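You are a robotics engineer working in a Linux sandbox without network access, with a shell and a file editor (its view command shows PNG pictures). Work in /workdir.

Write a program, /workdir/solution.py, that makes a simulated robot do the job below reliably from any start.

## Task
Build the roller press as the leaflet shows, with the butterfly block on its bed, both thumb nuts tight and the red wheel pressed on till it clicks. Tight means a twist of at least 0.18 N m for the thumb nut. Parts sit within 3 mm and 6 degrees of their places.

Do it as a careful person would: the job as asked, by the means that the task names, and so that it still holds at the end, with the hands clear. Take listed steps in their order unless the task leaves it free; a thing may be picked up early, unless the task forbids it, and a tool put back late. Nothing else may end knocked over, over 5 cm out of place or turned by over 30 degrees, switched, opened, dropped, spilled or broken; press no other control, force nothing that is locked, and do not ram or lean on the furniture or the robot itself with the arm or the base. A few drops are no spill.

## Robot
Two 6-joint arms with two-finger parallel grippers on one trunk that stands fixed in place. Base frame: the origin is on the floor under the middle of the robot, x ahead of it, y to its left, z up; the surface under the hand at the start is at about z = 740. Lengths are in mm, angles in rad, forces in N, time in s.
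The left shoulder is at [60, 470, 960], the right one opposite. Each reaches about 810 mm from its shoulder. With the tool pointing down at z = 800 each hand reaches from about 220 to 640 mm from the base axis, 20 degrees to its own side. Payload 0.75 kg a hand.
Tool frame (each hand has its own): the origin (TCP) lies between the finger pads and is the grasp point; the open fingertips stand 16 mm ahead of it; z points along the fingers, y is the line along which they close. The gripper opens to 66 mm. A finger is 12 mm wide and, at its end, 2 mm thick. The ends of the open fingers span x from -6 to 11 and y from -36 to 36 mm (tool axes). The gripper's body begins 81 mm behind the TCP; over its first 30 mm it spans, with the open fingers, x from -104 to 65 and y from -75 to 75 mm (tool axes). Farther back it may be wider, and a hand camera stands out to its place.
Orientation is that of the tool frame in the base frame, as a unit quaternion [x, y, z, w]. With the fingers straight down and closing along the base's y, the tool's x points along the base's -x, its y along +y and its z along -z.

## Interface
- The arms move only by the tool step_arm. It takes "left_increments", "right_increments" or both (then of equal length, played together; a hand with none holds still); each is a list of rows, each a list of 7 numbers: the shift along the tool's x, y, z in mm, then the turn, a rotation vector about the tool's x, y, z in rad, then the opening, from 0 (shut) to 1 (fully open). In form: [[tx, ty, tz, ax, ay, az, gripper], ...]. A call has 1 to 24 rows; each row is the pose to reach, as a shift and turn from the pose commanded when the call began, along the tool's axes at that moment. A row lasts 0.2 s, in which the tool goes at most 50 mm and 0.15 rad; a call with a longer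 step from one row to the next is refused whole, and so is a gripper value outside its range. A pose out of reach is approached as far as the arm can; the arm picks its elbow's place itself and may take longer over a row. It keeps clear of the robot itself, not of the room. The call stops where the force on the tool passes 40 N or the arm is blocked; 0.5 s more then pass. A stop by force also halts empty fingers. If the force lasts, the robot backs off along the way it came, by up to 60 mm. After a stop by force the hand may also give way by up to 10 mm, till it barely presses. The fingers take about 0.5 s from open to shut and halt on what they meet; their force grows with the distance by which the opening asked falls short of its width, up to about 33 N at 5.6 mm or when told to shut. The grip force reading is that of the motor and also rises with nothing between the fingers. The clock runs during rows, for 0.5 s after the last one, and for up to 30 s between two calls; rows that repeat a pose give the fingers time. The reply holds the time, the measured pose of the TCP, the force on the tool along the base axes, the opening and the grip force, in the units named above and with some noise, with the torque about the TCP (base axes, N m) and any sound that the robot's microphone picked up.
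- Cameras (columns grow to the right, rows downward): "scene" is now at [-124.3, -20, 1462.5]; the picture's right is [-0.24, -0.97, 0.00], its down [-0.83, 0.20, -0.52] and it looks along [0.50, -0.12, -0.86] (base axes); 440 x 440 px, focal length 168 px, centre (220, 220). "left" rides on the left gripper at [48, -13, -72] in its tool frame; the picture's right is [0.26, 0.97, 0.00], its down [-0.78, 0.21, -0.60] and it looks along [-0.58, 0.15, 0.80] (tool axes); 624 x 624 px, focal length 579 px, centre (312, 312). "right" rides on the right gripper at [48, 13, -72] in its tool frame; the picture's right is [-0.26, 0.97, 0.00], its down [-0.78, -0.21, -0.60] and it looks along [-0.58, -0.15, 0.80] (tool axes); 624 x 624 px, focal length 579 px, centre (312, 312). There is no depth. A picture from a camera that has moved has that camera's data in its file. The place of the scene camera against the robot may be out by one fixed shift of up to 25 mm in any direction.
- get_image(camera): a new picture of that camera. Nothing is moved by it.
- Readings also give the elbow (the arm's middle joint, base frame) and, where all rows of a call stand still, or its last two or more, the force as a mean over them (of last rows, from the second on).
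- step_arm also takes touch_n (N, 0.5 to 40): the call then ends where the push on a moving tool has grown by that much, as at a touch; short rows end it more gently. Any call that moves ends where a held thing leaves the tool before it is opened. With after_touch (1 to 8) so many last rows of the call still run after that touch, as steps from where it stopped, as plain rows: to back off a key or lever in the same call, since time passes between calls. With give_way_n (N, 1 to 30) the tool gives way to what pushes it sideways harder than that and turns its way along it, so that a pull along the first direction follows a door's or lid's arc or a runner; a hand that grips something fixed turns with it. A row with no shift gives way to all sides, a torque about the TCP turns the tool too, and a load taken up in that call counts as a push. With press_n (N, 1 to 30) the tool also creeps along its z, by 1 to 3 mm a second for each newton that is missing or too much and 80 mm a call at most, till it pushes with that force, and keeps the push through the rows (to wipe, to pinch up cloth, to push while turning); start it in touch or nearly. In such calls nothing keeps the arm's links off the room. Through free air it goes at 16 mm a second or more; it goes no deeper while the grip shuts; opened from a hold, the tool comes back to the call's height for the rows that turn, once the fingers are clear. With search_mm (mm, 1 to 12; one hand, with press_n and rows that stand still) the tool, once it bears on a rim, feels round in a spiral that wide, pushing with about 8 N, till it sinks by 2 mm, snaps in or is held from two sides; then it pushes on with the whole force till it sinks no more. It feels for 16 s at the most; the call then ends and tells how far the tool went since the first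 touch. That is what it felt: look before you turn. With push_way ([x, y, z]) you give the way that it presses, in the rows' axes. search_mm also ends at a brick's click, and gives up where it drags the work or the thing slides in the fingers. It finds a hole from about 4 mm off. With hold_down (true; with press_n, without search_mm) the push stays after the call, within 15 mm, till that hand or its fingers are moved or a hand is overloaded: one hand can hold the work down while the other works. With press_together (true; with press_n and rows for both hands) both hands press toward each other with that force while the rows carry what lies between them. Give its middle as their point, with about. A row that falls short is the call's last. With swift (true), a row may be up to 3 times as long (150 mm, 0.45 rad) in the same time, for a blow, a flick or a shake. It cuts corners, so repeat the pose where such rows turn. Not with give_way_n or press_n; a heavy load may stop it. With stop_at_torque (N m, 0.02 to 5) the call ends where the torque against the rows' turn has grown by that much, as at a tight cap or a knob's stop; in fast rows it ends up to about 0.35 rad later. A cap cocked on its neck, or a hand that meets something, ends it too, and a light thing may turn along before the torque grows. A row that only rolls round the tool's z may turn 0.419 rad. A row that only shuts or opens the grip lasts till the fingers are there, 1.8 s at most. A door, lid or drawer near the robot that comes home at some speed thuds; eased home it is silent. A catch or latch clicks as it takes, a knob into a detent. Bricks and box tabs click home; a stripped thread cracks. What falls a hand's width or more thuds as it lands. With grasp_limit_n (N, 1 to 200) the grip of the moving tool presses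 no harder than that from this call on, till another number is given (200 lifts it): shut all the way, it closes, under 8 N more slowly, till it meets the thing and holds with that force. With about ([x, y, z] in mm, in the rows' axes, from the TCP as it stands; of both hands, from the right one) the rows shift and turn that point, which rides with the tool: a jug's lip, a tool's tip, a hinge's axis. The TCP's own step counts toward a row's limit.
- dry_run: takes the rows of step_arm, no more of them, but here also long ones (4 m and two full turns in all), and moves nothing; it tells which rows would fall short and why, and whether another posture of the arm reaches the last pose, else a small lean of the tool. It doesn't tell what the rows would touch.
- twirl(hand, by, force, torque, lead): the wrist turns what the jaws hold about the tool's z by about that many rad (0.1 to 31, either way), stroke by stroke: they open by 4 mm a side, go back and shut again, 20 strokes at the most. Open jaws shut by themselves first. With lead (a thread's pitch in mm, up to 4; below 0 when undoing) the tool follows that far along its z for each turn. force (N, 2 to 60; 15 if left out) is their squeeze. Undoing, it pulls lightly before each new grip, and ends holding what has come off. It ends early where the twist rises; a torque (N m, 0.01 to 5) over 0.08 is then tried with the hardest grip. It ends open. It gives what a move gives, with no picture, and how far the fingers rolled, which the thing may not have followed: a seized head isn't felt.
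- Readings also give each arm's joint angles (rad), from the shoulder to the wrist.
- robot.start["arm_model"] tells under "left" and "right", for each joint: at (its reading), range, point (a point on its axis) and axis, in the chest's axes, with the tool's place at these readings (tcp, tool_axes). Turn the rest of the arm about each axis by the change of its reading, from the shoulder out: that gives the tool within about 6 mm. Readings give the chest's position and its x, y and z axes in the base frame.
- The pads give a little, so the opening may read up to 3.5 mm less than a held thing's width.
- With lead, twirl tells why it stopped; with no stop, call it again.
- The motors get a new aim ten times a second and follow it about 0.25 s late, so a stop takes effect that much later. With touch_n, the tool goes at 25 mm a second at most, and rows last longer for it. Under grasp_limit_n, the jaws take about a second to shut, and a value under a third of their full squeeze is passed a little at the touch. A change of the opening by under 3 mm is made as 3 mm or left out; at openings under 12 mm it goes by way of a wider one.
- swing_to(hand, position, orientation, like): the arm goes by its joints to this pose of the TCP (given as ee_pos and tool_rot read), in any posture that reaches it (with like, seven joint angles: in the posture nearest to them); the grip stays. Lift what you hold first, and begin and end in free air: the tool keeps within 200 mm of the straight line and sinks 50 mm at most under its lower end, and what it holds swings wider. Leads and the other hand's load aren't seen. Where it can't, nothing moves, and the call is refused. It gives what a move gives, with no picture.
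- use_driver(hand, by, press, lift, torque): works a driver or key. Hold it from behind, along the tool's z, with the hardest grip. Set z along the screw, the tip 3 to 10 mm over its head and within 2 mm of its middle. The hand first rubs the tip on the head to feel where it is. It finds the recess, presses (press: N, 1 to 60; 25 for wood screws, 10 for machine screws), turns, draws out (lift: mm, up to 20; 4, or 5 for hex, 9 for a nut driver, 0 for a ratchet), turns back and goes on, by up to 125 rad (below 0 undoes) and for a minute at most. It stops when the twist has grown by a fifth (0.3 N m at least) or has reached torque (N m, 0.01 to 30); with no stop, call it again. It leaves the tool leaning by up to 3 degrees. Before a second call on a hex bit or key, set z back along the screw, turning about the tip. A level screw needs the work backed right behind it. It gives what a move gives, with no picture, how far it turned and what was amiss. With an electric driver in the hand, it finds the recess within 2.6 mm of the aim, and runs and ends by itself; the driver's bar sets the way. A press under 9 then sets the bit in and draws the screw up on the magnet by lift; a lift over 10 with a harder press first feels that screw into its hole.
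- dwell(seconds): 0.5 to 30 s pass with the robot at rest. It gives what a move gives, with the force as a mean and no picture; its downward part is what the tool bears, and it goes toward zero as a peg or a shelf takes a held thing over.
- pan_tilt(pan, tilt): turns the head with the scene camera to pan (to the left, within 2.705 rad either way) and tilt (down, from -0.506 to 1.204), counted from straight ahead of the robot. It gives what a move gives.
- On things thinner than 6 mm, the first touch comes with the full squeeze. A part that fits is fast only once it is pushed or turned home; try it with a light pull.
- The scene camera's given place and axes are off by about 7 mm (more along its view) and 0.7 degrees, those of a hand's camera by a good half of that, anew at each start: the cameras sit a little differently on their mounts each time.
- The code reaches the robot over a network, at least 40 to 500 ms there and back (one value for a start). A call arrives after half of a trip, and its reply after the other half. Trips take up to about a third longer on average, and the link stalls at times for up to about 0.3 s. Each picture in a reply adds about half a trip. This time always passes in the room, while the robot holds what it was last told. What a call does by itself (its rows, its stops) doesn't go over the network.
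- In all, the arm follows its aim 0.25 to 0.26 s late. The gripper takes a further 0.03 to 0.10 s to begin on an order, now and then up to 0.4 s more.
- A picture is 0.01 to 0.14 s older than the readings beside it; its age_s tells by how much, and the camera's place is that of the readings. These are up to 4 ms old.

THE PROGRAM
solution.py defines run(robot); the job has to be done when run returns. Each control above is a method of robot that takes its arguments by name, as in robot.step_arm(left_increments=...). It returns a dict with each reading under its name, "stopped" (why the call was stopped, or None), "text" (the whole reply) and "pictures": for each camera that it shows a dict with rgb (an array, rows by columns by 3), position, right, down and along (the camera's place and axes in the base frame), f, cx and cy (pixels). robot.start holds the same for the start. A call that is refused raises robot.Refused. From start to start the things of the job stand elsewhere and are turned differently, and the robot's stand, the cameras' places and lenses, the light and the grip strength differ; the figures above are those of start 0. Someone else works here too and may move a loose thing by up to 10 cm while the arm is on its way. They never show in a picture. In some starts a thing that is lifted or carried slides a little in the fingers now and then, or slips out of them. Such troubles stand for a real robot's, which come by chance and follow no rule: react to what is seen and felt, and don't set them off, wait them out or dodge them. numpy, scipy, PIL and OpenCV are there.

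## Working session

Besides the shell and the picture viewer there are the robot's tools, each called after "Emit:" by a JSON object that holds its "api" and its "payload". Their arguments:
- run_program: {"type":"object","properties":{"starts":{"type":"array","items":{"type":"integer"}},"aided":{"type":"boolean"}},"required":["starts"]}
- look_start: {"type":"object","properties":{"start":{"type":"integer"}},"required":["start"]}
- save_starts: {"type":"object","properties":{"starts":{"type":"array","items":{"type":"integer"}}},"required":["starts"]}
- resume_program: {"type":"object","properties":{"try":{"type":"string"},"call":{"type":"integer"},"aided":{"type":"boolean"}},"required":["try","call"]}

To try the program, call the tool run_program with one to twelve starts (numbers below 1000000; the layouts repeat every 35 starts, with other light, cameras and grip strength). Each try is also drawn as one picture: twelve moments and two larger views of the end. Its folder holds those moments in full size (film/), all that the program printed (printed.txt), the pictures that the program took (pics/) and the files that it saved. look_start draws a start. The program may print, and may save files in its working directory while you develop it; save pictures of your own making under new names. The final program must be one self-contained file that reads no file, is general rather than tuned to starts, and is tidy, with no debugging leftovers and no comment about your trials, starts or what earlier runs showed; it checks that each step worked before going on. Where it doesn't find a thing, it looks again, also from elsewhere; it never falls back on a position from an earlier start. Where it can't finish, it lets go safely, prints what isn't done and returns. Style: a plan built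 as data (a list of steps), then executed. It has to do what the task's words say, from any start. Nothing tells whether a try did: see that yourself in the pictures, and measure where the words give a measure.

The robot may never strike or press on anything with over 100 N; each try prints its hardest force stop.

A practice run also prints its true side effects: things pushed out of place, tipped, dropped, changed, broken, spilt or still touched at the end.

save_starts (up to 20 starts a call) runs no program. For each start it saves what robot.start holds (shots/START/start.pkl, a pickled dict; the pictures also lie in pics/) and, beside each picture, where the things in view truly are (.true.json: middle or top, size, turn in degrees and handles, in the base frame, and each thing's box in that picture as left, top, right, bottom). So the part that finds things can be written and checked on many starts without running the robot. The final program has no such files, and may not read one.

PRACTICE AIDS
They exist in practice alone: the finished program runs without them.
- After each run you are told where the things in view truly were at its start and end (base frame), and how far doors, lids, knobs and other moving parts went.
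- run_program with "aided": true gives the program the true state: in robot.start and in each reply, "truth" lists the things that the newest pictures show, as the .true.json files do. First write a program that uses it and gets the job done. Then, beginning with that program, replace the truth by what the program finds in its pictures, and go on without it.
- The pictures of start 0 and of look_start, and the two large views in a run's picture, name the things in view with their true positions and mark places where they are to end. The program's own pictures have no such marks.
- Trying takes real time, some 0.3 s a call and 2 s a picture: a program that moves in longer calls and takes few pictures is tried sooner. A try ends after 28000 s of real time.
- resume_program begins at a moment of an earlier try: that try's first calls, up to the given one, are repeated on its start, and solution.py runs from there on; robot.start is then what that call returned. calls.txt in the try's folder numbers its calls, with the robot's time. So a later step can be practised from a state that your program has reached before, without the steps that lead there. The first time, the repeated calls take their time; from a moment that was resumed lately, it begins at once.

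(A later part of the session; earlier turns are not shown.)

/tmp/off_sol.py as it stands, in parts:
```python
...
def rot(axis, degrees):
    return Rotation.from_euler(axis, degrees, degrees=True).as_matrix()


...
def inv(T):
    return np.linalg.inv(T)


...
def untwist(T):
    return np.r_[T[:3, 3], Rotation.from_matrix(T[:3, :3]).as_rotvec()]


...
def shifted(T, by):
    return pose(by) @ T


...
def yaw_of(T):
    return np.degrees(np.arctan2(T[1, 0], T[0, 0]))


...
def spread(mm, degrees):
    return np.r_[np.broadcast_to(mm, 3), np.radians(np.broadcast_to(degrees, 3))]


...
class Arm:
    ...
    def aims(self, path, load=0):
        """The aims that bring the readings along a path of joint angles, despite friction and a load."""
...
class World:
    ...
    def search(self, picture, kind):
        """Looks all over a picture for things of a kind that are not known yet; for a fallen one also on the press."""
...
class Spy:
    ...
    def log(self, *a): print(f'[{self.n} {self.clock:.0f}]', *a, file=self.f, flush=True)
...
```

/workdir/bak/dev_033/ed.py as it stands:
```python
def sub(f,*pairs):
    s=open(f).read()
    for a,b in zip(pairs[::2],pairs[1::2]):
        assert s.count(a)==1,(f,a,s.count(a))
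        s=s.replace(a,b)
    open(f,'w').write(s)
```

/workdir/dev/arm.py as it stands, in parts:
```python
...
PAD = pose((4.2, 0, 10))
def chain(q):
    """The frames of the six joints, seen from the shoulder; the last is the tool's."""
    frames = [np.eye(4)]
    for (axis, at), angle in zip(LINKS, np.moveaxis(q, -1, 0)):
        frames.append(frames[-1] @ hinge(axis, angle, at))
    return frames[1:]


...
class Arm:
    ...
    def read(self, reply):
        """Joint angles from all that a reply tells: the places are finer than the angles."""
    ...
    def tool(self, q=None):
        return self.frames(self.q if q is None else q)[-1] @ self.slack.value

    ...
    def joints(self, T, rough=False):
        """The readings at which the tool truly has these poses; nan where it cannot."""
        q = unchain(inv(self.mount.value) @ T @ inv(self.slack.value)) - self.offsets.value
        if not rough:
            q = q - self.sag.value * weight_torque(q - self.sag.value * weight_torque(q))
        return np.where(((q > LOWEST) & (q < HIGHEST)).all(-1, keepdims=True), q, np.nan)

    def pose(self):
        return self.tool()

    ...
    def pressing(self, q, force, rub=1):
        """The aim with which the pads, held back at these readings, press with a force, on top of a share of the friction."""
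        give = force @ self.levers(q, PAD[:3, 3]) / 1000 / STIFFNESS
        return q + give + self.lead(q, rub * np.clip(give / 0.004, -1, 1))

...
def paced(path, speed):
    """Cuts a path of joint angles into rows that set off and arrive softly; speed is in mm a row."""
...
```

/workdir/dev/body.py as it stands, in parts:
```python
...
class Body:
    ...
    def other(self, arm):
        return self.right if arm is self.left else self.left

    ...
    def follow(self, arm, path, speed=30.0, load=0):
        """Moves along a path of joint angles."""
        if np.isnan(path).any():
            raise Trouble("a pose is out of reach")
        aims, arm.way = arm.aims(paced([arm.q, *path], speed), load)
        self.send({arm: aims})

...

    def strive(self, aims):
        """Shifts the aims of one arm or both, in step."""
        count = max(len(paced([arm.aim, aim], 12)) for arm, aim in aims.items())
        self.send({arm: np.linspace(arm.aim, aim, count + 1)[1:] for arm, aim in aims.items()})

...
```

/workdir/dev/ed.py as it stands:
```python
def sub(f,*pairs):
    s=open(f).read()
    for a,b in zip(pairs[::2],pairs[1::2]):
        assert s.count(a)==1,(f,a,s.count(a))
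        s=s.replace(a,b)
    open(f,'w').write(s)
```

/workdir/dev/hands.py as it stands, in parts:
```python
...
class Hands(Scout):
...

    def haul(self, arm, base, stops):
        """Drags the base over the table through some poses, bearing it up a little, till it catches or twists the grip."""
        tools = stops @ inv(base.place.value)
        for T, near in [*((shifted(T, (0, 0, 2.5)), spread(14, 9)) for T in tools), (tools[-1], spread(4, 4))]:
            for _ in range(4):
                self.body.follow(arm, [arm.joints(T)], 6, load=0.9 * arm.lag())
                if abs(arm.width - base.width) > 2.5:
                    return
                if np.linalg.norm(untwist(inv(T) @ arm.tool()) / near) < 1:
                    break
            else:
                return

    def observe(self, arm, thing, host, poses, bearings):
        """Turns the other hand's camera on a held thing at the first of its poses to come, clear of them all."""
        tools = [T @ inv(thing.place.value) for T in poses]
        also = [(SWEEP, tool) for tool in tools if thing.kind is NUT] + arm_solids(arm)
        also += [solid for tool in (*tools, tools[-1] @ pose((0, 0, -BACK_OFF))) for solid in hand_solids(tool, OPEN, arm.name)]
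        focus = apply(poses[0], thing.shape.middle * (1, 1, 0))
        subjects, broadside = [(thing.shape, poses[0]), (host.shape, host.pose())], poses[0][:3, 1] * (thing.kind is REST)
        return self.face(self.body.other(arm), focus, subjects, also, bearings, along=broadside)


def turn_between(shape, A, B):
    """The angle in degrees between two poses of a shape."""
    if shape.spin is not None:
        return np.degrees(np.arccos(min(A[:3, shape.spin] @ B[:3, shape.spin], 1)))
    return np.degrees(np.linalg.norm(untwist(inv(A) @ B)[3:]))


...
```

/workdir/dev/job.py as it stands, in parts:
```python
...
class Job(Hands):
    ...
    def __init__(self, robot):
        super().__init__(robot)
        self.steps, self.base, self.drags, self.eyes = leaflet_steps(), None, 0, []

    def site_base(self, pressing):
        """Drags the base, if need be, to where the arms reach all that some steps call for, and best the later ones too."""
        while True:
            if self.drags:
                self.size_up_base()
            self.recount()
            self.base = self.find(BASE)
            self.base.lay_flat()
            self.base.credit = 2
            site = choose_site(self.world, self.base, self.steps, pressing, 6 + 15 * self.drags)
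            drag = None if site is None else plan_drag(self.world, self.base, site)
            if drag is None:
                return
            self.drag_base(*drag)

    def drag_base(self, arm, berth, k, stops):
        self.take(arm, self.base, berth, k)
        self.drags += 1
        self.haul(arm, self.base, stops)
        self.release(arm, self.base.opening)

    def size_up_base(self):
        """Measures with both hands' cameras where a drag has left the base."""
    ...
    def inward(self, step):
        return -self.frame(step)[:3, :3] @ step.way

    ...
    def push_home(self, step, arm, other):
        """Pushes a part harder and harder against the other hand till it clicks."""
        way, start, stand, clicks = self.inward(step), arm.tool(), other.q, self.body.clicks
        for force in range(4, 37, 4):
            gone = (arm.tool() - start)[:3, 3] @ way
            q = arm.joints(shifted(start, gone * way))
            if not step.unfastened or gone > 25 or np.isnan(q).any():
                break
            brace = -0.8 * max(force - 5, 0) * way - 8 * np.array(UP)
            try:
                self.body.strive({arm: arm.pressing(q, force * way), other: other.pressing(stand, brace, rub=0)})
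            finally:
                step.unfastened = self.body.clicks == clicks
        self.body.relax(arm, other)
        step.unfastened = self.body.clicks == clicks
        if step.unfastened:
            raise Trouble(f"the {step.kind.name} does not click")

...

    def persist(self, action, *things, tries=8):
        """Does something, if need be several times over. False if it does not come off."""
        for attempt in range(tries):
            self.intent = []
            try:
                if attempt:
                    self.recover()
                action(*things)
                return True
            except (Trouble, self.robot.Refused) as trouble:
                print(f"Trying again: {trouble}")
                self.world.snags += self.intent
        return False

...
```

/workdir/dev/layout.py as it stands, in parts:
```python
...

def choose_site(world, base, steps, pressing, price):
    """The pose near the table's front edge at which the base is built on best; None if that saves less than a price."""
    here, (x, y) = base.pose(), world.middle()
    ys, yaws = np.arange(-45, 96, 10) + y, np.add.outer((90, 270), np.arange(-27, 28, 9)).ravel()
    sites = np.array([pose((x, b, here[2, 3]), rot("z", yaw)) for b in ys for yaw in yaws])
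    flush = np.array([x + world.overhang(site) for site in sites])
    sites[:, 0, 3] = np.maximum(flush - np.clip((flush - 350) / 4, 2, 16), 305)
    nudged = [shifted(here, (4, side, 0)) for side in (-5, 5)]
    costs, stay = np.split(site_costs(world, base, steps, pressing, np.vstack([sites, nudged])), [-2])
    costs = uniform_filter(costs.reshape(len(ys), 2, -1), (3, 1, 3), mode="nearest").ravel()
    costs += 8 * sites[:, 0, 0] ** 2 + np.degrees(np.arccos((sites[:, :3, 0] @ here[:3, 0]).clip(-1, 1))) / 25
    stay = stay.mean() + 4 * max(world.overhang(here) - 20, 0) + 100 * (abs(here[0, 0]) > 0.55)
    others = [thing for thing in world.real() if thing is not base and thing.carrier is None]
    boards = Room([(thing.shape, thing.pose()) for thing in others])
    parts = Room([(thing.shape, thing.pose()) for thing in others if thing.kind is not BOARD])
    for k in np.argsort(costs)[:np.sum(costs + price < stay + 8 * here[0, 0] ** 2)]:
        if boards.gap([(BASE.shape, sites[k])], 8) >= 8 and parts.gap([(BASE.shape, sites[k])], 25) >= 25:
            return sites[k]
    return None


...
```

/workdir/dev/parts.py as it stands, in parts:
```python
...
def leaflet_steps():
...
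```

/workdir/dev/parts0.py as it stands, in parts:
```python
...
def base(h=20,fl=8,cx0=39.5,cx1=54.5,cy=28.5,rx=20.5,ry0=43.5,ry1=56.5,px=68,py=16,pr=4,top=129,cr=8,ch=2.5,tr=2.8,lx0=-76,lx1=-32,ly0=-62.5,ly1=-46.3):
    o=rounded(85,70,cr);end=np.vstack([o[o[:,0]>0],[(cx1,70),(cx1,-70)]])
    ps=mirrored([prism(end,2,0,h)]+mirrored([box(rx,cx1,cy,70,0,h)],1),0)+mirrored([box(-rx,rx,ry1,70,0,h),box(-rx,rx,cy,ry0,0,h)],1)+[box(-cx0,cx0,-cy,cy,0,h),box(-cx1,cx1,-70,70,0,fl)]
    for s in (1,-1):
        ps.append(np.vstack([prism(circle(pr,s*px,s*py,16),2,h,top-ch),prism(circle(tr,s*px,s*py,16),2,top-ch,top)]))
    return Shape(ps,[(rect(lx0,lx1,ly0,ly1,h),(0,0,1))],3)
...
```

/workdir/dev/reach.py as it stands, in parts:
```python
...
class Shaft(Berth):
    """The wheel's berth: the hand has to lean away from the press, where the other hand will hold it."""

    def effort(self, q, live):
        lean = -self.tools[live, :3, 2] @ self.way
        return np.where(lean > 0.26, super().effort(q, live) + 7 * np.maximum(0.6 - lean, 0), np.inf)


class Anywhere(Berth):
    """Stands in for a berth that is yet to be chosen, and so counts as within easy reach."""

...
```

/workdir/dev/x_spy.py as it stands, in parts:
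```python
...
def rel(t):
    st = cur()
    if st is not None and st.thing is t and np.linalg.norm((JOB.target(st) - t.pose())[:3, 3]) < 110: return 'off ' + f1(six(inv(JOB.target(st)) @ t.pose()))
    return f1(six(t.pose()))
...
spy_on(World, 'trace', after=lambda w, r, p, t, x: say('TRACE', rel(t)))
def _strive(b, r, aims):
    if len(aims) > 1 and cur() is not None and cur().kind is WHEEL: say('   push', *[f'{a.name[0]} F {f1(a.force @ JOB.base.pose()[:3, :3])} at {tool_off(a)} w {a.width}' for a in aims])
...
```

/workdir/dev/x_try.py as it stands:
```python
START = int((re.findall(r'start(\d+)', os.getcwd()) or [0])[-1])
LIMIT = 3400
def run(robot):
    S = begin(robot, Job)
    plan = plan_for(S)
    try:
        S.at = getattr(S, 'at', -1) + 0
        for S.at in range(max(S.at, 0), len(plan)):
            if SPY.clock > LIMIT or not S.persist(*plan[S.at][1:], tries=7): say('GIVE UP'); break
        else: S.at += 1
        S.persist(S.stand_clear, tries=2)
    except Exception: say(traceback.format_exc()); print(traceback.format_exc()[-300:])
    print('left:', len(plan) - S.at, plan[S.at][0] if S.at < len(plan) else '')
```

```bash
cd /workdir/dev && for s in 91 93; do echo == $s; grep -n -E "push|TROUBLE|click|STOP|snap" ../runs/033_start$s/log.txt | awk -F: '$1>0' | tail -48 | cut -c1-190; done
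```

```text
== 91
538:[945 1587] step_arm {} STOP:stopped in row 5 (right hand): the held thing left the tool; the commanded pose is now the measured one stopped in row 5 (right hand): the held thing left the
539:[945 1587] TROUBLE stopped in row 5 (right hand): the held thing left the tool; the commanded pose is now the measured one
688:[1215 2010] step_arm {} STOP:stopped in row 24 (left hand): the held thing left the tool; the commanded pose is now the measured one stopped in row 24 (left hand): the held thing left th
689:[1215 2010] TROUBLE stopped in row 24 (left hand): the held thing left the tool; the commanded pose is now the measured one
690:[1216 2012]    push l F 0.0 -0.8 -4.2 at 14.9 98.7 11.4 -166.0 6.4 73.3 w 0.0 r F 0.5 -0.4 -1.8 at -463.5 -137.1 219.2 -180.0 -0.4 122.0 w 65.6
715:[1266 2076] TROUBLE the wheel lies otherwise than it seemed
716:[1267 2077]    push l F 0.4 0.9 -0.6 at 20.5 128.3 11.1 157.4 28.1 60.8 w 66.0 r F 12.4 -2.5 2.7 at -140.5 -138.1 169.9 177.2 -12.1 -147.4 w 65.6
720:[1272 2090] TROUBLE the wheel lies otherwise than it seemed
721:[1273 2091]    push l F -0.2 1.9 -0.3 at 35.1 82.6 13.7 153.4 17.4 -117.5 w 66.0 r F 4.3 -0.7 1.0 at -140.9 -138.4 171.4 177.4 -12.1 -147.4 w 65.6
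744:[1307 2147]    push l F 3.1 0.1 -1.9 at -0.9 1.9 -1.6 179.8 19.5 -0.3 w 49.0 r F 12.2 -1.3 2.5 at -118.7 0.9 69.4 -179.8 29.6 -179.8 w 49.6
745:[1308 2149]    push l F 9.0 0.3 -1.1 at -1.4 0.5 -0.4 179.6 19.4 -0.3 w 49.0 r F 3.0 -0.1 2.3 at -119.0 0.9 69.5 -179.9 29.4 -179.8 w 49.6
746:[1309 2150]    push l F 13.6 0.2 -1.2 at -1.4 0.0 -0.0 179.5 19.4 -0.4 w 49.0 r F -5.0 0.5 8.0 at -118.8 0.8 69.4 -179.9 29.5 -179.8 w 49.6
747:[1310 2152]    push l F 17.9 5.3 -4.5 at -1.6 -0.6 0.0 179.3 19.4 -0.4 w 49.0 r F -14.3 -0.4 10.5 at -118.6 0.7 69.3 -179.8 29.7 -179.9 w 49.6
748:[1311 2153] step_arm {} STOP:stopped in row 3 (left hand): the arm was blocked; the commanded pose is now the measured one stops so far: 1|stopped in row 3 (left hand): the arm was block
749:[1311 2153] TROUBLE stopped in row 3 (left hand): the arm was blocked; the commanded pose is now the measured one
750:[1312 2154]    push l F -0.3 -2.3 -5.7 at -1.6 -0.8 1.3 179.3 19.3 -0.5 w 49.0 r F 2.2 0.3 -5.4 at -118.6 0.8 69.3 -179.9 29.7 -179.7 w 49.6
769:[1354 2227]    push l F 3.7 -1.4 -0.0 at -2.9 0.1 -0.2 -179.0 -40.8 178.7 w 49.0 r F -1.0 0.7 5.9 at -118.2 1.0 67.9 -180.0 -0.4 -179.9 w 49.6
770:[1355 2228]    push l F 8.5 3.3 -0.3 at -3.0 1.0 0.1 -179.6 -40.9 179.2 w 49.0 r F 1.1 -0.1 10.9 at -118.2 1.0 67.6 -180.0 -0.3 -179.9 w 49.6
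771:[1356 2230]    push l F 12.4 2.3 -1.8 at -3.2 1.5 0.5 -179.7 -41.0 179.2 w 49.0 r F -14.1 -1.2 13.4 at -118.1 1.0 67.7 -180.0 -0.3 -179.9 w 49.6
772:[1357 2231]    push l F 16.9 -4.3 -4.6 at -3.2 1.4 0.3 -179.7 -41.0 179.2 w 49.0 r F -16.8 0.4 12.3 at -116.7 1.1 67.3 -179.9 0.2 -179.9 w 49.6
773:[1358 2232] step_arm {} STOP:stopped in row 1 (left hand): the arm was blocked; the commanded pose is now the measured one stops so far: 2|stopped in row 1 (left hand): the arm was block
774:[1358 2232] TROUBLE stopped in row 1 (left hand): the arm was blocked; the commanded pose is now the measured one
775:[1359 2233]    push l F -0.4 -3.5 -5.5 at -2.7 1.1 1.1 -179.7 -40.9 179.1 w 49.0 r F 2.9 0.2 -8.8 at -116.8 1.2 67.3 -179.9 0.2 -179.9 w 49.6
794:[1400 2303]    push l F 4.1 -1.3 -1.5 at -2.9 1.0 2.2 -179.4 -41.0 179.4 w 49.0 r F 9.4 -0.6 6.7 at -93.8 0.4 68.7 -179.9 29.6 -179.8 w 49.6
795:[1401 2304]    push l F 7.7 -1.6 -0.7 at -3.0 1.5 2.1 -179.7 -41.0 179.7 w 49.0 r F 2.5 0.9 2.3 at -94.0 0.5 68.7 -180.0 29.5 -179.9 w 49.6
796:[1402 2305]    push l F 12.1 -2.8 -2.0 at -3.1 1.8 2.1 179.8 -41.0 -179.8 w 49.0 r F -5.0 -0.3 9.0 at -93.7 0.5 68.6 -180.0 29.6 -179.9 w 49.6
797:[1403 2307]    push l F 15.3 -1.0 -2.3 at -3.3 2.0 2.2 179.8 -41.0 -179.9 w 49.0 r F -12.6 -1.1 9.9 at -93.5 0.6 68.3 -179.8 29.7 -179.7 w 49.6
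798:[1404 2308] step_arm {} STOP:stopped in row 3 (left hand): the arm was blocked; the commanded pose is now the measured one heard: snap|stops so far: 3|stopped in row 3 (left hand): the a
799:[1404 2308] TROUBLE stopped in row 3 (left hand): the arm was blocked; the commanded pose is now the measured one
800:[1405 2309]    push l F -0.3 1.0 -5.8 at -3.8 1.5 4.3 179.4 -41.1 -179.3 w 49.0 r F 0.6 -0.2 -7.7 at -93.6 0.6 68.5 -179.8 29.6 -179.7 w 49.6
== 93
479:[781 1349] TROUBLE the thumb nut lies otherwise than it seemed
649:[1089 1868]    push r F 1.7 3.2 -2.7 at -0.4 -1.9 4.0 -179.9 38.4 0.1 w 48.4 l F 9.8 0.4 8.1 at -94.4 -0.6 68.7 179.5 20.1 179.3 w 49.4
650:[1090 1869]    push r F 6.7 5.2 -3.0 at -1.5 -2.0 4.2 179.6 38.4 -0.5 w 48.4 l F 2.0 0.8 8.0 at -94.5 -0.7 68.6 179.5 20.0 179.3 w 49.4
651:[1091 1871]    push r F 11.9 8.6 -3.8 at -1.7 -2.0 4.4 179.4 38.5 -0.9 w 48.4 l F -9.8 0.4 10.4 at -94.4 -0.8 68.6 179.5 20.2 179.3 w 49.4
652:[1092 1872]    push r F 15.5 6.5 -5.0 at -1.7 -2.4 5.0 179.2 38.7 -1.1 w 48.4 l F -15.8 -0.6 9.7 at -94.3 -0.7 68.6 179.4 20.2 179.3 w 49.4
653:[1093 1874] step_arm {} STOP:stopped in row 4 (right hand): the arm was blocked; the commanded pose is now the measured one heard: snap|stops so far: 1|stopped in row 4 (right hand): the
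654:[1093 1874] TROUBLE stopped in row 4 (right hand): the arm was blocked; the commanded pose is now the measured one
655:[1094 1875]    push l F 4.7 0.0 -8.3 at -93.1 -0.7 68.6 179.3 20.6 179.3 w 49.4 r F 0.2 1.2 -6.2 at -2.2 -1.7 5.4 179.0 38.6 -1.3 w 48.4
```

```bash
cd /workdir/dev && cat > /tmp/t.py <<'EOF'
import glob, re, numpy as np
from arm import *
np.set_printoptions(precision=0, suppress=True, linewidth=200)
for d in sorted(glob.glob('../runs/03[013]_start*')):
    L = open(d + '/log.txt').read().split('\n')
    pushes = [(int(l[1:].split()[0]), l) for l in L if '   push' in l]
    ev = [(int(l[1:].split()[0]), ('B' if 'blocked' in l else '') + ('S' if 'snap' in l or 'click' in l else '')) for l in L if 'step_arm' in l and ('blocked' in l or 'snap' in l or 'click' in l)]
    if not ev: continue
    M = np.loadtxt(d + '/motors.txt')
    for n, e in ev:
        prev = [l for k, l in pushes if k == n - 1]
        if not prev: print(d[8:], n, e, 'no push'); continue
        side = int(prev[0].split('push ')[1][0] == 'l')
        rows = {int(m[0]): m for m in M if m[1] == side and n - 3 <= m[0] <= n}
        m = rows.get(n, rows[n - 1]); q, aim = m[2:8], m[8:14]
        first = max(k for k, l in pushes if k <= n and (k - 1) not in [a for a, _ in pushes])
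        T, A = chain(q)[-1], chain(aim)[-1]
        row = re.search(r'row (\d+) \((\w+)', [l for l in L if l.startswith(f'[{n} ') and 'step_arm' in l][0])
        print(d[8:].ljust(13), n, e.ljust(2), 'F', 4 * (n - first + 1), 'this' if n in rows else 'prev', 'lag', (aim - q) * 1000, 'tcp', round(np.linalg.norm((T - A)[:3, 3])), 'Fm', m[20:23], row and row.groups(), 'LR'[1 - side])
EOF
python3 - < /tmp/t.py
```

```text
030_start46   1217 S  F 16 this lag [-59. -25. -56. -31. -29.  -5.] tcp 53 Fm [-11.  31.  -2.] None L
030_start49   1183 S  F 20 prev lag [-89. -32. -40. -41. -33.  -3.] tcp 66 Fm [-5. 28. -5.] ('3', 'row') L
030_start55   1311 S  F 20 this lag [ 57. -25. -40.  35.  11.  -4.] tcp 36 Fm [ -5. -22.  -6.] None R
030_start61   1266 B  F 16 prev lag [-49. -29. -39. -17.  -8.  -5.] tcp 43 Fm [-3. 19. -2.] ('1', 'left') L
030_start61   1315 S  F 20 this lag [-83. -41. -35. -37.  -1.   5.] tcp 59 Fm [-1. 23. -6.] None L
031_start71   1143 S  F 24 this lag [-94. -32. -48. -29.  27.   8.] tcp 62 Fm [ -2.  25. -11.] None L
031_start73   1084 S  F 12 this lag [-34. -27. -45. -21. -32.  -5.] tcp 43 Fm [-8. 22. -6.] None L
031_start76   1219 S  F 24 this lag [-45. -34. -56. -40.  -1.   1.] tcp 50 Fm [-9. 27. -7.] None L
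031_start77   1210 S  F 16 this lag [ 44. -33. -31.  37.   1.  -2.] tcp 33 Fm [ -6. -17.  -4.] None R
031_start78 87 B no push
031_start78 118 B no push
031_start79   1085 S  F 16 this lag [-45. -30. -37. -48.  -9.  11.] tcp 40 Fm [-7. 24. -4.] None L
031_start83   1133 S  F 16 this lag [-79. -33. -39. -43. -28.  -6.] tcp 61 Fm [-3. 24. -9.] None L
031_start85   1132 S  F 16 this lag [ 68. -25. -31.  20.   5.  -4.] tcp 38 Fm [ -4. -19.  -6.] None R
031_start86   1185 S  F 12 this lag [-50. -31. -38. -28. -34.  -1.] tcp 48 Fm [-8. 23. -7.] None L
031_start88   1111 S  F 20 this lag [ 43. -31. -33.  53.  -3.  -5.] tcp 35 Fm [-10. -23.  -2.] None R
033_start101  1309 S  F 20 prev lag [-15. -25. -50.  -7. -37.  -2.] tcp 43 Fm [-11.  23.  -6.] ('4', 'left') L
033_start102  1121 S  F 16 this lag [ -8. -32. -37. -46.  -8.   3.] tcp 35 Fm [-11.  20.  -3.] None L
033_start89   1360 S  F 16 this lag [124.  -4.  10.   6.  51.  -3.] tcp 72 Fm [24.  0. -2.] None R
033_start91   1311 B  F 20 prev lag [-128.  -30.  -19.  -44.   -2.   -2.] tcp 82 Fm [ 5. 18. -4.] ('3', 'left') L
033_start91   1358 B  F 20 prev lag [-129.  -26.  -10.  -37.   16.    7.] tcp 79 Fm [13. 12. -5.] ('1', 'left') L
033_start91   1404 BS F 20 prev lag [-129.  -26.  -10.  -37.   16.   10.] tcp 78 Fm [ 9. 12. -2.] ('3', 'left') L
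033_start92   1177 S  F 20 this lag [101. -29. -31.  37.  11.  -4.] tcp 55 Fm [  3. -21.  -5.] None R
033_start93   1093 BS F 20 prev lag [116. -22.  -7.  29.  27.  -5.] tcp 63 Fm [ 13. -10.  -5.] ('4', 'right') R
033_start94   1109 S  F 16 this lag [-68. -30. -43. -37. -35.  -2.] tcp 54 Fm [-8. 27. -7.] None L
033_start95   1268 S  F 20 this lag [-96. -34. -36. -55. -15.   3.] tcp 63 Fm [-4. 25. -3.] None L
033_start97   1141 S  F 12 this lag [-32. -26. -49. -23. -31.  -0.] tcp 44 Fm [-10.  25.  -5.] None L
033_start98   1151 S  F 20 this lag [128. -28. -13.  35.  24.  -4.] tcp 67 Fm [  6. -23.  -7.] None R
033_start99   1152 S  F 16 this lag [-65. -30. -37. -38. -10.   8.] tcp 46 Fm [-5. 21. -8.] None L
```

```bash
cd /workdir/dev && cat > /tmp/t.py <<'EOF'
import glob, re, numpy as np
for d in sorted(glob.glob('../runs/03[013]_start*')):
    L = open(d + '/log.txt').read().split('\n')
    idx = [i for i, l in enumerate(L) if 'DRAG' in l or 'SITED' in l]
    for i, j in zip(idx, idx[1:]):
        if 'DRAG' not in L[i]: continue
        v = [float(x) for x in re.findall(r'-?\d+\.\d', L[i].split('DRAG')[1])]
        e = [float(x) for x in re.findall(r'-?\d+\.\d', L[j].split(']')[1])][:6]
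        if len(v) < 12: continue
        took = [l for l in L[i:j] if 'took' in l]; rel = [l for l in L[i:j] if 'release' in l]; tk = [l for l in L[i:j] if '] take' in l]
        if not took or not rel: continue
        w0, w1 = float(took[0].split('took')[1].split()[0]), float(rel[0].split(' w ')[1])
        r = [float(x) for x in re.findall(r'-?\d+\.\d', rel[0].split('[')[2])][:6]
        wrap = lambda a: (a + 180) % 360 - 180
        if len(r) < 6: continue
        print(d[8:].ljust(13), tk[0].split('take')[1][:20], f'from {v[0]:.0f} {v[1]:.0f} turn {wrap(v[11]-v[5]):.0f} move {v[6]-v[0]:.0f} {v[7]-v[1]:.0f} | handturn {wrap(r[5]-v[5]):.0f} dw {w1-w0:.1f} lagyaw {wrap(r[5]-e[5]):.0f} err {e[0]-v[6]:.0f} {e[1]-v[7]:.0f} | end {e[0]:.0f} {e[1]:.0f} {e[5]:.0f}', 'T' * sum('TROUBLE' in l for l in L[i:j]))
EOF
python3 - < /tmp/t.py
```

```text
030_start35    right base lean 10  from 553 -72 turn -98 move -172 -8 | handturn -99 dw 0.4 lagyaw 0 err 2 -6 | end 383 -86 80 
030_start37    left base lean 10 w from 448 5 turn -88 move -129 -28 | handturn -89 dw 5.5 lagyaw -20 err 2 -29 | end 322 -51 109 
030_start37    right base lean 0 w from 322 -51 turn -19 move -3 28 | handturn -18 dw 3.9 lagyaw -15 err 5 -21 | end 324 -44 106 
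030_start37    right base lean 0 w from 324 -44 turn -16 move -6 22 | handturn -15 dw 3.7 lagyaw -15 err 6 -22 | end 324 -44 106 
030_start37    right base lean 0 w from 324 -44 turn -16 move -6 22 | handturn -15 dw 3.7 lagyaw -15 err 6 -22 | end 324 -44 106 
030_start37    right base lean 0 w from 324 -44 turn -16 move -6 22 | handturn -15 dw 3.8 lagyaw -15 err 6 -22 | end 324 -44 106 
030_start39    right base lean 0 w from 504 -51 turn -42 move -157 19 | handturn -42 dw 0.0 lagyaw 0 err 3 -2 | end 350 -35 -82 
030_start43    right base lean 10  from 528 -39 turn 131 move -94 38 | handturn 64 dw 6.5 lagyaw 21 err 84 -14 | end 518 -14 -160 
030_start43    right base lean 10  from 518 -14 turn 88 move -84 14 | handturn 3 dw 0.3 lagyaw 2 err 84 -14 | end 518 -15 -160 
030_start43    right base lean 10  from 518 -15 turn 88 move -84 15 | handturn 3 dw 0.3 lagyaw 2 err 83 -16 | end 517 -16 -159 
030_start43    left base lean 20 w from 517 -16 turn 87 move -83 17 | handturn 5 dw 0.0 lagyaw 1 err 79 -17 | end 513 -16 -155 
030_start43    right base lean 10  from 513 -16 turn 83 move -79 17 | handturn 4 dw 0.6 lagyaw 3 err 80 -17 | end 514 -16 -154 
030_start43    left base lean 20 w from 514 -16 turn 82 move -80 17 | handturn 0 dw 0.0 lagyaw 0 err 80 -18 | end 514 -17 -154 
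030_start43    right base lean 10  from 514 -17 turn 82 move -80 18 | handturn -0 dw 0.0 lagyaw 0 err 80 -18 | end 514 -17 -155 
030_start43    right base lean 10  from 514 -17 turn 83 move -80 18 | handturn 4 dw 0.3 lagyaw 2 err 80 -17 | end 515 -17 -153 
030_start43    left base lean 20 w from 515 -17 turn 81 move -80 17 | handturn 0 dw 0.0 lagyaw 0 err 81 -18 | end 515 -17 -153 
030_start43    left base lean 20 w from 515 -17 turn 81 move -81 18 | handturn -0 dw 0.0 lagyaw -0 err 81 -18 | end 515 -17 -153 
030_start45    right base lean 0 w from 407 -24 turn -82 move -71 -6 | handturn -82 dw 0.5 lagyaw -2 err 2 -0 | end 338 -30 100 
030_start46    right base lean 0 w from 467 -84 turn -22 move -146 64 | handturn -23 dw 0.0 lagyaw 0 err 15 -9 | end 337 -28 88 
030_start49    right base lean 0 w from 431 -74 turn -3 move -93 9 | handturn -4 dw 0.4 lagyaw 0 err 5 -3 | end 343 -68 80 
030_start52    right base lean 20  from 514 -37 turn 33 move -183 13 | handturn 32 dw 0.0 lagyaw 0 err -14 2 | end 317 -21 97 T
030_start52    right base lean 0 w from 317 -21 turn 2 move 14 -2 | handturn 3 dw 0.0 lagyaw 0 err -11 3 | end 320 -21 100 
030_start52    right base lean 0 w from 320 -21 turn -0 move 11 -3 | handturn 0 dw 0.0 lagyaw 0 err -11 3 | end 320 -21 100 
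030_start52    right base lean 0 w from 320 -21 turn -0 move 11 -4 | handturn 0 dw 0.0 lagyaw 0 err -11 4 | end 320 -21 99 
030_start55    right base lean 0 w from 393 -161 turn 68 move -88 67 | handturn 67 dw 1.8 lagyaw 7 err 3 7 | end 308 -87 -98 
030_start61    right base lean 0 w from 466 -55 turn -74 move -161 13 | handturn -75 dw 0.1 lagyaw -1 err 26 -39 | end 331 -81 90 
030_start65    right base lean 0 w from 489 -116 turn -29 move -150 -18 | handturn -29 dw 0.0 lagyaw -0 err -0 5 | end 339 -129 82 
030_start68    right base lean 10  from 477 -55 turn -125 move -149 13 | handturn -125 dw 1.4 lagyaw -5 err 8 13 | end 336 -28 104 
031_start71    right base lean 10  from 415 -83 turn -20 move -110 40 | handturn -20 dw 0.0 lagyaw -0 err 4 -2 | end 309 -45 90 
031_start73    left base lean 20 w from 402 -50 turn -51 move -98 21 | handturn -50 dw 4.1 lagyaw -15 err 7 -13 | end 312 -42 97 
031_start75    right base lean 10  from 536 -115 turn -65 move -204 61 | handturn -66 dw 0.0 lagyaw -0 err 6 -11 | end 338 -65 -82 
031_start76    left base lean 20 w from 503 -6 turn -80 move -169 -39 | handturn -79 dw 5.3 lagyaw -21 err 17 -20 | end 351 -65 121 
031_start76    right base lean 0 w from 351 -65 turn -22 move -17 20 | handturn -22 dw 1.5 lagyaw -7 err 8 -12 | end 341 -57 106 
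031_start77    right base lean 10  from 508 -41 turn 85 move -174 6 | handturn 84 dw 5.9 lagyaw 21 err 7 18 | end 341 -17 -102 
031_start78    right base lean 10  from 530 -39 turn 124 move -132 18 | handturn 58 dw 5.9 lagyaw 20 err -4 21 | end 394 0 -165 T
031_start78    left base lean 10 w from 394 0 turn 93 move 28 -0 | handturn 52 dw 7.3 lagyaw -1 err -50 -12 | end 372 -13 -112 TT
031_start79    left base lean 20 w from 499 -38 turn -57 move -191 16 | handturn -21 dw -13.4 lagyaw -10 err 3 -6 | end 311 -29 136 T
031_start79    left base lean 10 w from 311 -29 turn -46 move -2 4 | handturn -46 dw 0.9 lagyaw -5 err -5 -6 | end 304 -31 95 
031_start82    right base lean 10  from 454 -35 turn 61 move -138 13 | handturn 61 dw 6.8 lagyaw 1 err 3 1 | end 319 -21 88 T
031_start83    right base lean 20  from 531 -30 turn 23 move -191 -20 | handturn 23 dw 2.0 lagyaw 2 err -4 2 | end 336 -49 88 T
031_start85    right base lean 10  from 424 -85 turn 40 move -104 41 | handturn 41 dw 0.0 lagyaw -0 err -2 1 | end 317 -43 -89 
031_start86    right base lean 0 w from 446 -98 turn -36 move -107 36 | handturn -37 dw 0.0 lagyaw 0 err 3 -0 | end 342 -62 89 
031_start88    right base lean 10  from 437 -47 turn 50 move -114 18 | handturn 49 dw 3.6 lagyaw 15 err 5 14 | end 327 -14 -105 
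033_start101   right base lean 10  from 463 -49 turn 0 move -155 31 | handturn -1 dw 0.0 lagyaw 1 err 5 -4 | end 313 -21 113 
033_start102   right base lean 20  from 523 -39 turn -96 move -163 17 | handturn -48 dw 2.7 lagyaw -11 err 6 10 | end 365 -12 -141 
033_start102   right base lean 0 w from 365 -12 turn -120 move -24 -21 | handturn -51 dw 3.3 lagyaw -14 err 4 23 | end 346 -9 -179 
033_start102   right base lean 0 w from 346 -9 turn -82 move -5 -23 | handturn -49 dw 4.0 lagyaw -17 err 4 20 | end 345 -12 149 
033_start102   right base lean 0 w from 345 -12 turn -50 move -4 -20 | handturn -44 dw 3.0 lagyaw -13 err -4 35 | end 337 2 117 
033_start113   right base lean 10  from 532 -39 turn 96 move -85 18 | handturn 15 dw 3.2 lagyaw 13 err 8 2 | end 454 -19 159 
033_start113   left base lean 10 w from 454 -19 turn 109 move -8 28 | handturn 44 dw 3.1 lagyaw 14 err -19 -6 | end 427 3 -172 
033_start113   left base lean 10 w from 427 3 turn 100 move -3 -3 | handturn 19 dw 3.2 lagyaw 12 err 23 12 | end 448 12 -165 
033_start113   left base lean 10 w from 448 12 turn 93 move -23 -13 | handturn 58 dw 3.0 lagyaw 12 err 22 -5 | end 447 -6 -120 
033_start113   left base lean 0 w  from 447 -8 turn -91 move 0 0 | handturn -34 dw 3.0 lagyaw -12 err 13 12 | end 460 4 -140 
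033_start113   left base lean 0 w  from 460 4 turn -62 move -13 -25 | handturn -7 dw 3.0 lagyaw -14 err 4 5 | end 450 -16 -134 
033_start113   left base lean 0 w  from 450 -16 turn -68 move -4 -5 | handturn -31 dw 3.5 lagyaw -15 err 16 7 | end 462 -14 -150 
033_start113   right base lean 0 w from 462 -14 turn -120 move -59 -67 | handturn -38 dw 3.1 lagyaw -13 err 31 27 | end 434 -54 -174 
033_start113   right base lean 0 w from 434 -54 turn -96 move -30 -27 | handturn -18 dw 3.5 lagyaw -14 err 29 29 | end 432 -52 -178 
033_start113   right base lean 0 w from 432 -52 turn -92 move -29 1 | handturn -17 dw 3.8 lagyaw -15 err 29 0 | end 433 -51 180 
033_start113   right base lean 0 w from 433 -51 turn -90 move -29 -0 | handturn -18 dw 3.8 lagyaw -15 err 28 1 | end 432 -50 177 
033_start113   right base lean 0 w from 432 -50 turn -87 move -28 -0 | handturn -16 dw 3.8 lagyaw -15 err 29 1 | end 433 -50 176 
033_start89    right base lean 10  from 515 -44 turn -138 move -194 19 | handturn -18 dw 2.7 lagyaw -11 err 31 -21 | end 351 -46 41 
033_start89    right base lean 0 w from 351 -46 turn -131 move -31 20 | handturn -30 dw 3.3 lagyaw -12 err 41 -26 | end 361 -52 23 
033_start89    right base lean 0 w from 361 -52 turn -113 move -41 26 | handturn -19 dw 3.3 lagyaw -14 err 38 -25 | end 358 -51 18 
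033_start89    right base lean 0 w from 358 -51 turn -108 move -37 25 | handturn -19 dw 3.0 lagyaw -13 err 38 -27 | end 359 -53 11 
033_start89    right base lean 0 w from 359 -53 turn -101 move -38 28 | handturn -21 dw 3.0 lagyaw -12 err 41 -32 | end 362 -57 3 
033_start89    right base lean 0 w from 362 -57 turn -93 move -41 31 | handturn -18 dw 3.4 lagyaw -14 err 39 -30 | end 360 -56 -2 
033_start89    right base lean 0 w from 360 -56 turn -88 move -39 30 | handturn -19 dw 2.6 lagyaw -11 err 40 -34 | end 361 -59 -10 
033_start89    right base lean 0 w from 361 -59 turn -80 move -40 34 | handturn -19 dw 2.8 lagyaw -12 err 40 -34 | end 361 -60 -17 
033_start91    right base lean 0 w from 499 -61 turn 124 move -179 34 | handturn 12 dw 3.7 lagyaw 15 err 43 -34 | end 363 -61 -38 
033_start91    right base lean 0 w from 363 -61 turn 128 move -42 34 | handturn 27 dw 3.0 lagyaw 13 err 43 -34 | end 363 -60 -23 
033_start91    right base lean 0 w from 363 -60 turn 113 move -43 33 | handturn 45 dw 3.0 lagyaw 13 err 57 -31 | end 378 -58 9 
033_start91    right base lean 0 w from 378 -58 turn 81 move -58 31 | handturn 28 dw 2.7 lagyaw 11 err 38 -21 | end 358 -48 25 
033_start91    right base lean 0 w from 358 -48 turn 65 move -37 21 | handturn 46 dw 3.0 lagyaw 13 err 45 -10 | end 366 -37 58 
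033_start92    right base lean 20  from 507 -51 turn 54 move -175 14 | handturn 35 dw 2.8 lagyaw 11 err 174 -30 | end 506 -66 -111 
033_start92    right base lean 10  from 506 -66 turn 30 move -174 29 | handturn 29 dw 0.0 lagyaw 0 err 4 -3 | end 336 -40 -82 T
033_start93    left base lean 20 w from 424 -31 turn -65 move -104 7 | handturn -49 dw 2.9 lagyaw -12 err 39 -21 | end 359 -45 -61 
033_start94    right base lean 20  from 507 -49 turn 33 move -161 21 | handturn 32 dw 0.0 lagyaw 0 err 2 -1 | end 348 -29 89 
033_start95    right base lean 10  from 548 -72 turn 12 move -203 56 | handturn 13 dw 0.5 lagyaw 4 err -4 3 | end 341 -13 87 
033_start97    left base lean 20 w from 449 -51 turn -52 move -132 14 | handturn -19 dw 2.8 lagyaw -12 err 33 -4 | end 350 -40 135 
033_start97    left base lean 20 w from 350 -40 turn -45 move -33 3 | handturn -43 dw 2.8 lagyaw -10 err 34 2 | end 351 -36 102 
033_start98    left base lean 20 w from 422 -58 turn -48 move -118 41 | handturn -17 dw 3.5 lagyaw -13 err 35 -22 | end 340 -39 -45 
033_start98    left base lean 10 w from 340 -39 turn -45 move -35 21 | handturn -36 dw 3.0 lagyaw -12 err 36 -18 | end 341 -36 -69 
033_start99    right base lean 10  from 427 -58 turn 11 move -99 36 | handturn 11 dw 0.0 lagyaw -0 err 7 -5 | end 335 -28 90 
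```

```bash
cd /workdir/dev && cat geo.py | head -80; cat mk.py; cat flow.py; cat /tmp/drag.py
```

```text
import functools
import itertools
import re

import cv2
import numpy as np
from scipy.ndimage import uniform_filter
from scipy.spatial import ConvexHull
from scipy.spatial.transform import Rotation


def rot(axis, degrees):
    return Rotation.from_euler(axis, degrees, degrees=True).as_matrix()


def pose(p=(0, 0, 0), R=np.eye(3)):
    T = np.eye(4)
    T[:3, :3], T[:3, 3] = R, p
    return T


def inv(T):
    return np.linalg.inv(T)


def apply(T, points):
    return np.asarray(points, float) @ T[:3, :3].T + T[:3, 3]


def twist(v):
    return pose(v[:3], Rotation.from_rotvec(v[3:]).as_matrix())


def untwist(T):
    return np.r_[T[:3, 3], Rotation.from_matrix(T[:3, :3]).as_rotvec()]


def adjoint(T):
    """Carries a small twist from the frame T into the frame that T is given in."""
    A = np.zeros((6, 6))
    A[:3, :3] = A[3:, 3:] = T[:3, :3]
    A[:3, 3:] = np.cross(T[:3, 3], T[:3, :3].T).T
    return A


def hinge(axis, angle, at=(0, 0, 0)):
    """Poses turned about a coordinate axis; the angle may be an array."""
    T = np.zeros(np.shape(angle) + (4, 4)) + pose(at)
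    i, j = (axis + 1) % 3, (axis + 2) % 3
    T[..., i, i] = T[..., j, j] = np.cos(angle)
    T[..., j, i] = np.sin(angle)
    T[..., i, j] = -np.sin(angle)
    return T


def shifted(T, by):
    return pose(by) @ T


def between(A, B, share):
    step = untwist(inv(A) @ B)
    return A @ twist(step * share)


def unit(v):
    return np.asarray(v, float) / np.linalg.norm(v, axis=-1, keepdims=True)


def box(x0, x1, y0, y1, z0, z1):
    return np.array([(x, y, z) for x in (x0, x1) for y in (y0, y1) for z in (z0, z1)], float)


def prism(outline, axis, lo, hi):
    return np.vstack([np.insert(np.array(outline, float), axis, v, axis=1) for v in (lo, hi)])


def circle(r, a=0, b=0, n=24):
    t = np.arange(n) * 2 * np.pi / n
    return np.c_[a + r * np.cos(t), b + r * np.sin(t)]

import sys
from build import build
mods='geo belief arm body shape parts sight world reach layout scout'.split()+[m for m in ('hands','job') if __import__('os').path.exists(f'/workdir/dev/{m}.py')]
head='import os\nos.environ["OPENBLAS_NUM_THREADS"]="1"\n'
extra=''
if len(sys.argv)>3:
    import glob
    extra=f"\nSTATE='{glob.glob(f'/workdir/runs/{sys.argv[2]}*/cp_{sys.argv[3]}.pkl')[0]}';STATE_N={sys.argv[3]}\n"
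build(mods+['main','x_dev','x_spy',sys.argv[1]],extra=extra,head=head)
"""Flow test with a perfect kinematic robot and no vision:  python3 flow.py layouts..."""
from fakeworld import *
from main import *
import job as J, hands as H, traceback
class F: verdict=.4;quality=.8;share=.8;good=True;surprise=0
World.forget=lambda *a:None
World.match=World.examine=lambda s,p,t:F
Scout.look=lambda s,e:None
Arm.pressing=lambda s,q,f,rub=1:s.aim
Arm.at_ease=lambda s:s.aim
Body.regain=lambda s,a:setattr(a,'adrift',False)
Arm.lag=lambda s:np.zeros(6)
LOG=[]
def send(self,aims,**k):
    for a,rows in aims.items():
        P=chain(np.array([a.aim,*rows]))[-1]
        d=np.array([untwist(inv(x)@y) for x,y in zip(P,P[1:])])
        pure=abs(d[:,:5]).max()<1e-6;assert abs(np.diff(np.array(a.rows(rows[:24],0))[:,3:6],axis=0)).max(initial=0)<.45
        assert np.linalg.norm(d[:,:3],axis=1).max()<50 and np.linalg.norm(d[:,3:],axis=1).max()<(.41 if pure else .15),'row too long'
        assert not pure or abs(rows[-1][5]-a.aim[5])<3.1
        S.clock+=.2*len(rows)+.8*(1+len(rows)//24)
        a.aim=rows[-1];q=a.aim
        for _ in range(3): q=a.aim-a.lead(q,a.way)
        a.q=q
        if a.opening==0: a.width=a.want
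        else: a.width=a.opening
        names=[x.name for x in traceback.extract_stack()]
        a.twist=0
        if 'wind_on' in names and S.offset(S.step)[0]<.9: a.twist=-.35
        if 'push_home' in names: self.clicks+=1;w=S.step.thing;w.place.value=inv(w.carrier.pose())@S.target(S.step)
        if not S.held(a) and not {'travel','clasp','grip','relax','push_home','screw'}&set(names):
            g=S.room(a).gap(movers(a,a.q,[]),2)
            if g<.5: LOG.append(f'!{names[-4]}{g:.1f}'+str([(i,k,round(Room([o[:2]]).gap([m],2),1),o[0].radius.round()) for i,o in enumerate(S.room(a).obstacles) for k,m in enumerate(movers(a,a.q,[])) if Room([o[:2]]).gap([m],2)<.5]))
Body.send=send
tk=Hands.clasp
def clasp(s,a,t,b,k):
    a.want=b.options[k][0].width;LOG.append(f'{a.name[0]}{np.degrees(np.arccos(-b.tools[k][2,2]*.999999)):.0f}');return tk(s,a,t,b,k)
Hands.clasp=clasp
db=Job.drag_base
def drag(s,a,b,k,P):
    db(s,a,b,k,P);T=P[-1];LOG.append(f'({T[0,3]:.0f},{T[1,3]:.0f},{yaw_of(T):.0f};{len(P)})')
Job.drag_base=drag
at=Job.attend
def attend(s,st,out,*k):
    at(s,st,out,*k);LOG.append(f'q{st.thing.carrier.q[2]:.2f}'+('' if len(s.eyes)>1 else '-BLIND'))
Job.attend=attend
for i in map(int,sys.argv[1:]):
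    t0=time.time();B,W=world_of(i)
    class R:
        start=B.robot.start
        class Refused(Exception): pass
    S=Job(R);S.body,S.world,S.belief,S.clock=B,W,B.belief,0
    S.lenses={a:Picture(R.start['pictures'][a.name],a,[]) for a in B.arms}
    W.of(BASE)[0].place.value[2,3]=742
    for a in B.arms: a.adrift=False;B.follow(a,[parked(a)])
    W.stands=[apply(t.pose(),t.shape.corners) for t in W.real() if t.kind in (CHEEK,REST,DRIVE,ROLLER,WHEEL,BED,BRIDGE)]
    LOG.clear();ok=True
    for name,action,*st in plan_for(S)[2:]:
        if st and action==S.fit: S.step=st[0]
        if name.startswith('fit'):
            st0=st[0];LOG.append('|'+st0.kind.name[:2])
            if not S.loose(st0.kind):
                t=Thing(st0.kind,S.belief,st0.place,spread(1,1));t.carrier=S.base;t.credit=2;W.things.append(t);st0.thing=t;LOG.append('?');continue
        if not (ok:=S.persist(action,*st,tries=2)): break
    S.persist(S.stand_clear,tries=1)
    print(i,ok,' '.join(LOG),f'{S.clock:.0f}s cpu{time.time()-t0:.0f}',flush=True)
src=open('flow.py').read().replace("for name,action,*st in plan_for(S)[2:]:","for name,action,*st in plan_for(S)[2:3]:")
exec(src)
```

```bash
cd /workdir/dev && cat > /tmp/t.py <<'EOF'
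from ed import sub
s = open('hands.py').read()
a, b = s.index('    def haul('), s.index('    def observe(')
s = s[:a] + '''    def haul(self, arm, base, stops):
        """Drags the base over the table through some poses, bearing it up a little, till it catches or slips.

        In a turn it lags in the grip, which wedges the fingers apart; the hand makes up for that."""
        hold, start = base.place.value, base.pose()
        for stop, near in [*((shifted(T, (0, 0, 2.5)), spread(14, 9)) for T in stops), (stops[-1], spread(4, 4))]:
            sense, lag = np.clip(untwist(inv(start) @ stop)[5] / 0.14, -1, 1), yaw_of(inv(base.place.value) @ hold)
            for _ in range(4):
                q = arm.joints(np.array([stop @ inv(lagging(hold, lag * share)) for share in (1, 0.5, 0)]))
                close = q[abs(q - arm.q).max(1) < 1]
                if not len(close) or abs(arm.width - base.width) > 8:
                    return
                self.body.follow(arm, close[:1], 6, load=0.9 * arm.lag())
                lag = sense * np.clip(4 * (arm.width - base.width), 0, 22)
                base.place.value = lagging(hold, lag)
                if np.linalg.norm(untwist(inv(stop) @ base.pose()) / near) < 1:
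                    break
            else:
                return

''' + s[b:]
s = s.replace('''def turn_between(shape, A, B):''', '''def lagging(hold, degrees):
    """The place of a thing in the tool's frame once it has fallen back by a turn about its upright through the pads."""
    pads = pose((inv(hold) @ PAD)[:3, 3])
    return hold @ pads @ pose(R=rot("z", -degrees)) @ inv(pads)


def turn_between(shape, A, B):''')
open('hands.py', 'w').write(s)
sub('job.py', '''        while True:
            if self.drags:
                self.size_up_base()''', '''        for price in itertools.count(21 if self.dragged else 6, 8):
            if self.dragged:
                self.size_up_base()''',
 'pressing, 6 + 15 * self.drags)', 'pressing, price)',
 'self.drags += 1', 'self.dragged = True',
 'self.steps, self.base, self.drags, self.eyes = leaflet_steps(), None, 0, []', 'self.steps, self.base, self.dragged, self.eyes = leaflet_steps(), None, False, []',
 '''        """Pushes a part harder and harder against the other hand till it clicks."""
        way, start, stand, clicks = self.inward(step), arm.tool(), other.q, self.body.clicks
        for force in range(4, 37, 4):''', '''        """Pushes a part harder and harder against the other hand till it clicks; more briskly each time that it has not."""
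        way, start, stand, clicks = self.inward(step), arm.tool(), other.q, self.body.clicks
        step.visits += 1
        stride = 4 * min(step.visits, 3)
        for force in range(stride, 37, stride):''',
 'other: other.pressing(stand, brace, rub=0)})', 'other: other.pressing(stand, brace, rub=0)}, 3 * stride)',
 'def persist(self, action, *things, tries=8):', 'def persist(self, action, *things, tries=12):')
sub('body.py', '''    def strive(self, aims):
        """Shifts the aims of one arm or both, in step."""
        count = max(len(paced([arm.aim, aim], 12))''', '''    def strive(self, aims, speed=12.0):
        """Shifts the aims of one arm or both, in step."""
        count = max(len(paced([arm.aim, aim], speed))''')
sub('reach.py', '''    """The wheel's berth: the hand has to lean away from the press, where the other hand will hold it."""

    def effort(self, q, live):
        lean = -self.tools[live, :3, 2] @ self.way
        return np.where(lean > 0.26, super().effort(q, live) + 7 * np.maximum(0.6 - lean, 0), np.inf)''',
'''    """The wheel's berth: the hand has to lean away from the press, where the other hand will hold it.

    The arm's first joint is soft, so the push should have a short lever on it."""

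    def effort(self, q, live):
        way, T = self.way @ self.tools[live, :3, :3], chain(q[..., 1, :])[-1]
        lean, lever = -way[:, 2], abs(np.cross(T[..., :3, 3], (T[..., :3, :3] * way[:, None]).sum(-1))[..., 2])
        awkward = 7 * np.maximum(0.6 - lean, 0) + np.maximum(lever - 320, 0) / 22
        return np.where(lean > 0.26, super().effort(q, live) + awkward, np.inf)''')
sub('x_spy.py', 'def _strive(b, r, aims):', 'def _strive(b, r, aims, *x):')
sub('x_try.py', 'tries=7', 'tries=12')
EOF
python3 - < /tmp/t.py; grep -n "def yaw_of" -A3 *.py; grep -n "visits" parts.py job.py; grep -n "def paced" -A14 arm.py | tail -7
```

```text
geo.py:93:def yaw_of(T):
geo.py-94-    return np.degrees(np.arctan2(T[1, 0], T[0, 0]))
parts.py:176:        self.seen = self.misses = self.visits = 0
job.py:323:        visits = [other.visits for other in self.steps if other.kind is NUT]
job.py:324:        need, twists = TIGHT if all(visits) else SNUG, [0]
job.py:337:            if not any(visits) and self.offset(step)[0] < 1.9:
job.py:342:        step.visits, step.unfastened = step.visits + 1, need is not TIGHT
job.py:404:        step.visits += 1
job.py:405:        stride = 4 * min(step.visits, 3)
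212-    run = np.r_[0, np.cumsum(np.maximum(shift, turn * 290) + 1e-9)]
213-    steps, room = [], run[-1]
214-    while room > 0:
215-        steps.append(min(speed, 1.5 + 0.9 * (run[-1] - room), 8 + room / 2))
216-        room -= steps[-1]
217-    at = np.cumsum(steps[::-1]) * run[-1] / sum(steps)
218-    return np.array([np.interp(at, run, column) for column in fine.T]).T
```

```bash
cd /workdir/dev && cat > /tmp/t.py <<'EOF'
from ed import sub
sub('body.py', '''    def strive(self, aims, speed=12.0):
        """Shifts the aims of one arm or both, in step."""
        count = max(len(paced([arm.aim, aim], speed)) for arm, aim in aims.items())''', '''    def strive(self, aims, haste=1):
        """Shifts the aims of one arm or both, in step."""
        count = -(-max(len(paced([arm.aim, aim], 12)) for arm, aim in aims.items()) // haste)''')
sub('job.py', '''        step.visits += 1
        stride = 4 * min(step.visits, 3)
        for force in range(stride, 37, stride):''', '''        step.visits += 1
        haste = min(step.visits, 3)
        for force in range(4 * haste, 37, 4 * haste):''', 'rub=0)}, 3 * stride)', 'rub=0)}, haste)')
EOF
python3 - < /tmp/t.py; (python3 - 8 19 2 21 23 28 32 < /tmp/drag.py & python3 - 0 20 30 7 12 26 5 < /tmp/drag.py; wait) 2>&1 | cut -c1-200
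```

```text
8 True r10 (424,-5,108;14) 80s cpu26
0 True r10 (375,-75,81;24) 102s cpu27
19 True r10 (333,-34,-81;28) 115s cpu24
20 True r0 (305,-95,-90;16) 83s cpu26
2 True l20 (320,-25,90;20) 91s cpu24
30 True r10 (327,-133,81;15) 77s cpu25
21 True r0 (346,-13,-90;18) 88s cpu19
7 True r10 (317,-30,-90;22) 93s cpu21
23 True l20 (320,-5,-90;16) 82s cpu20
12 True l20 (320,-12,-90;24) 101s cpu20
28 True l20 (317,-5,-90;14) 79s cpu20
26 True l20 (305,-45,90;21) 95s cpu20
5 True r0 (337,-67,-90;23) 98s cpu21
32 True r20 (356,-25,161;22) r0 (338,-25,99;8) 153s cpu32
```

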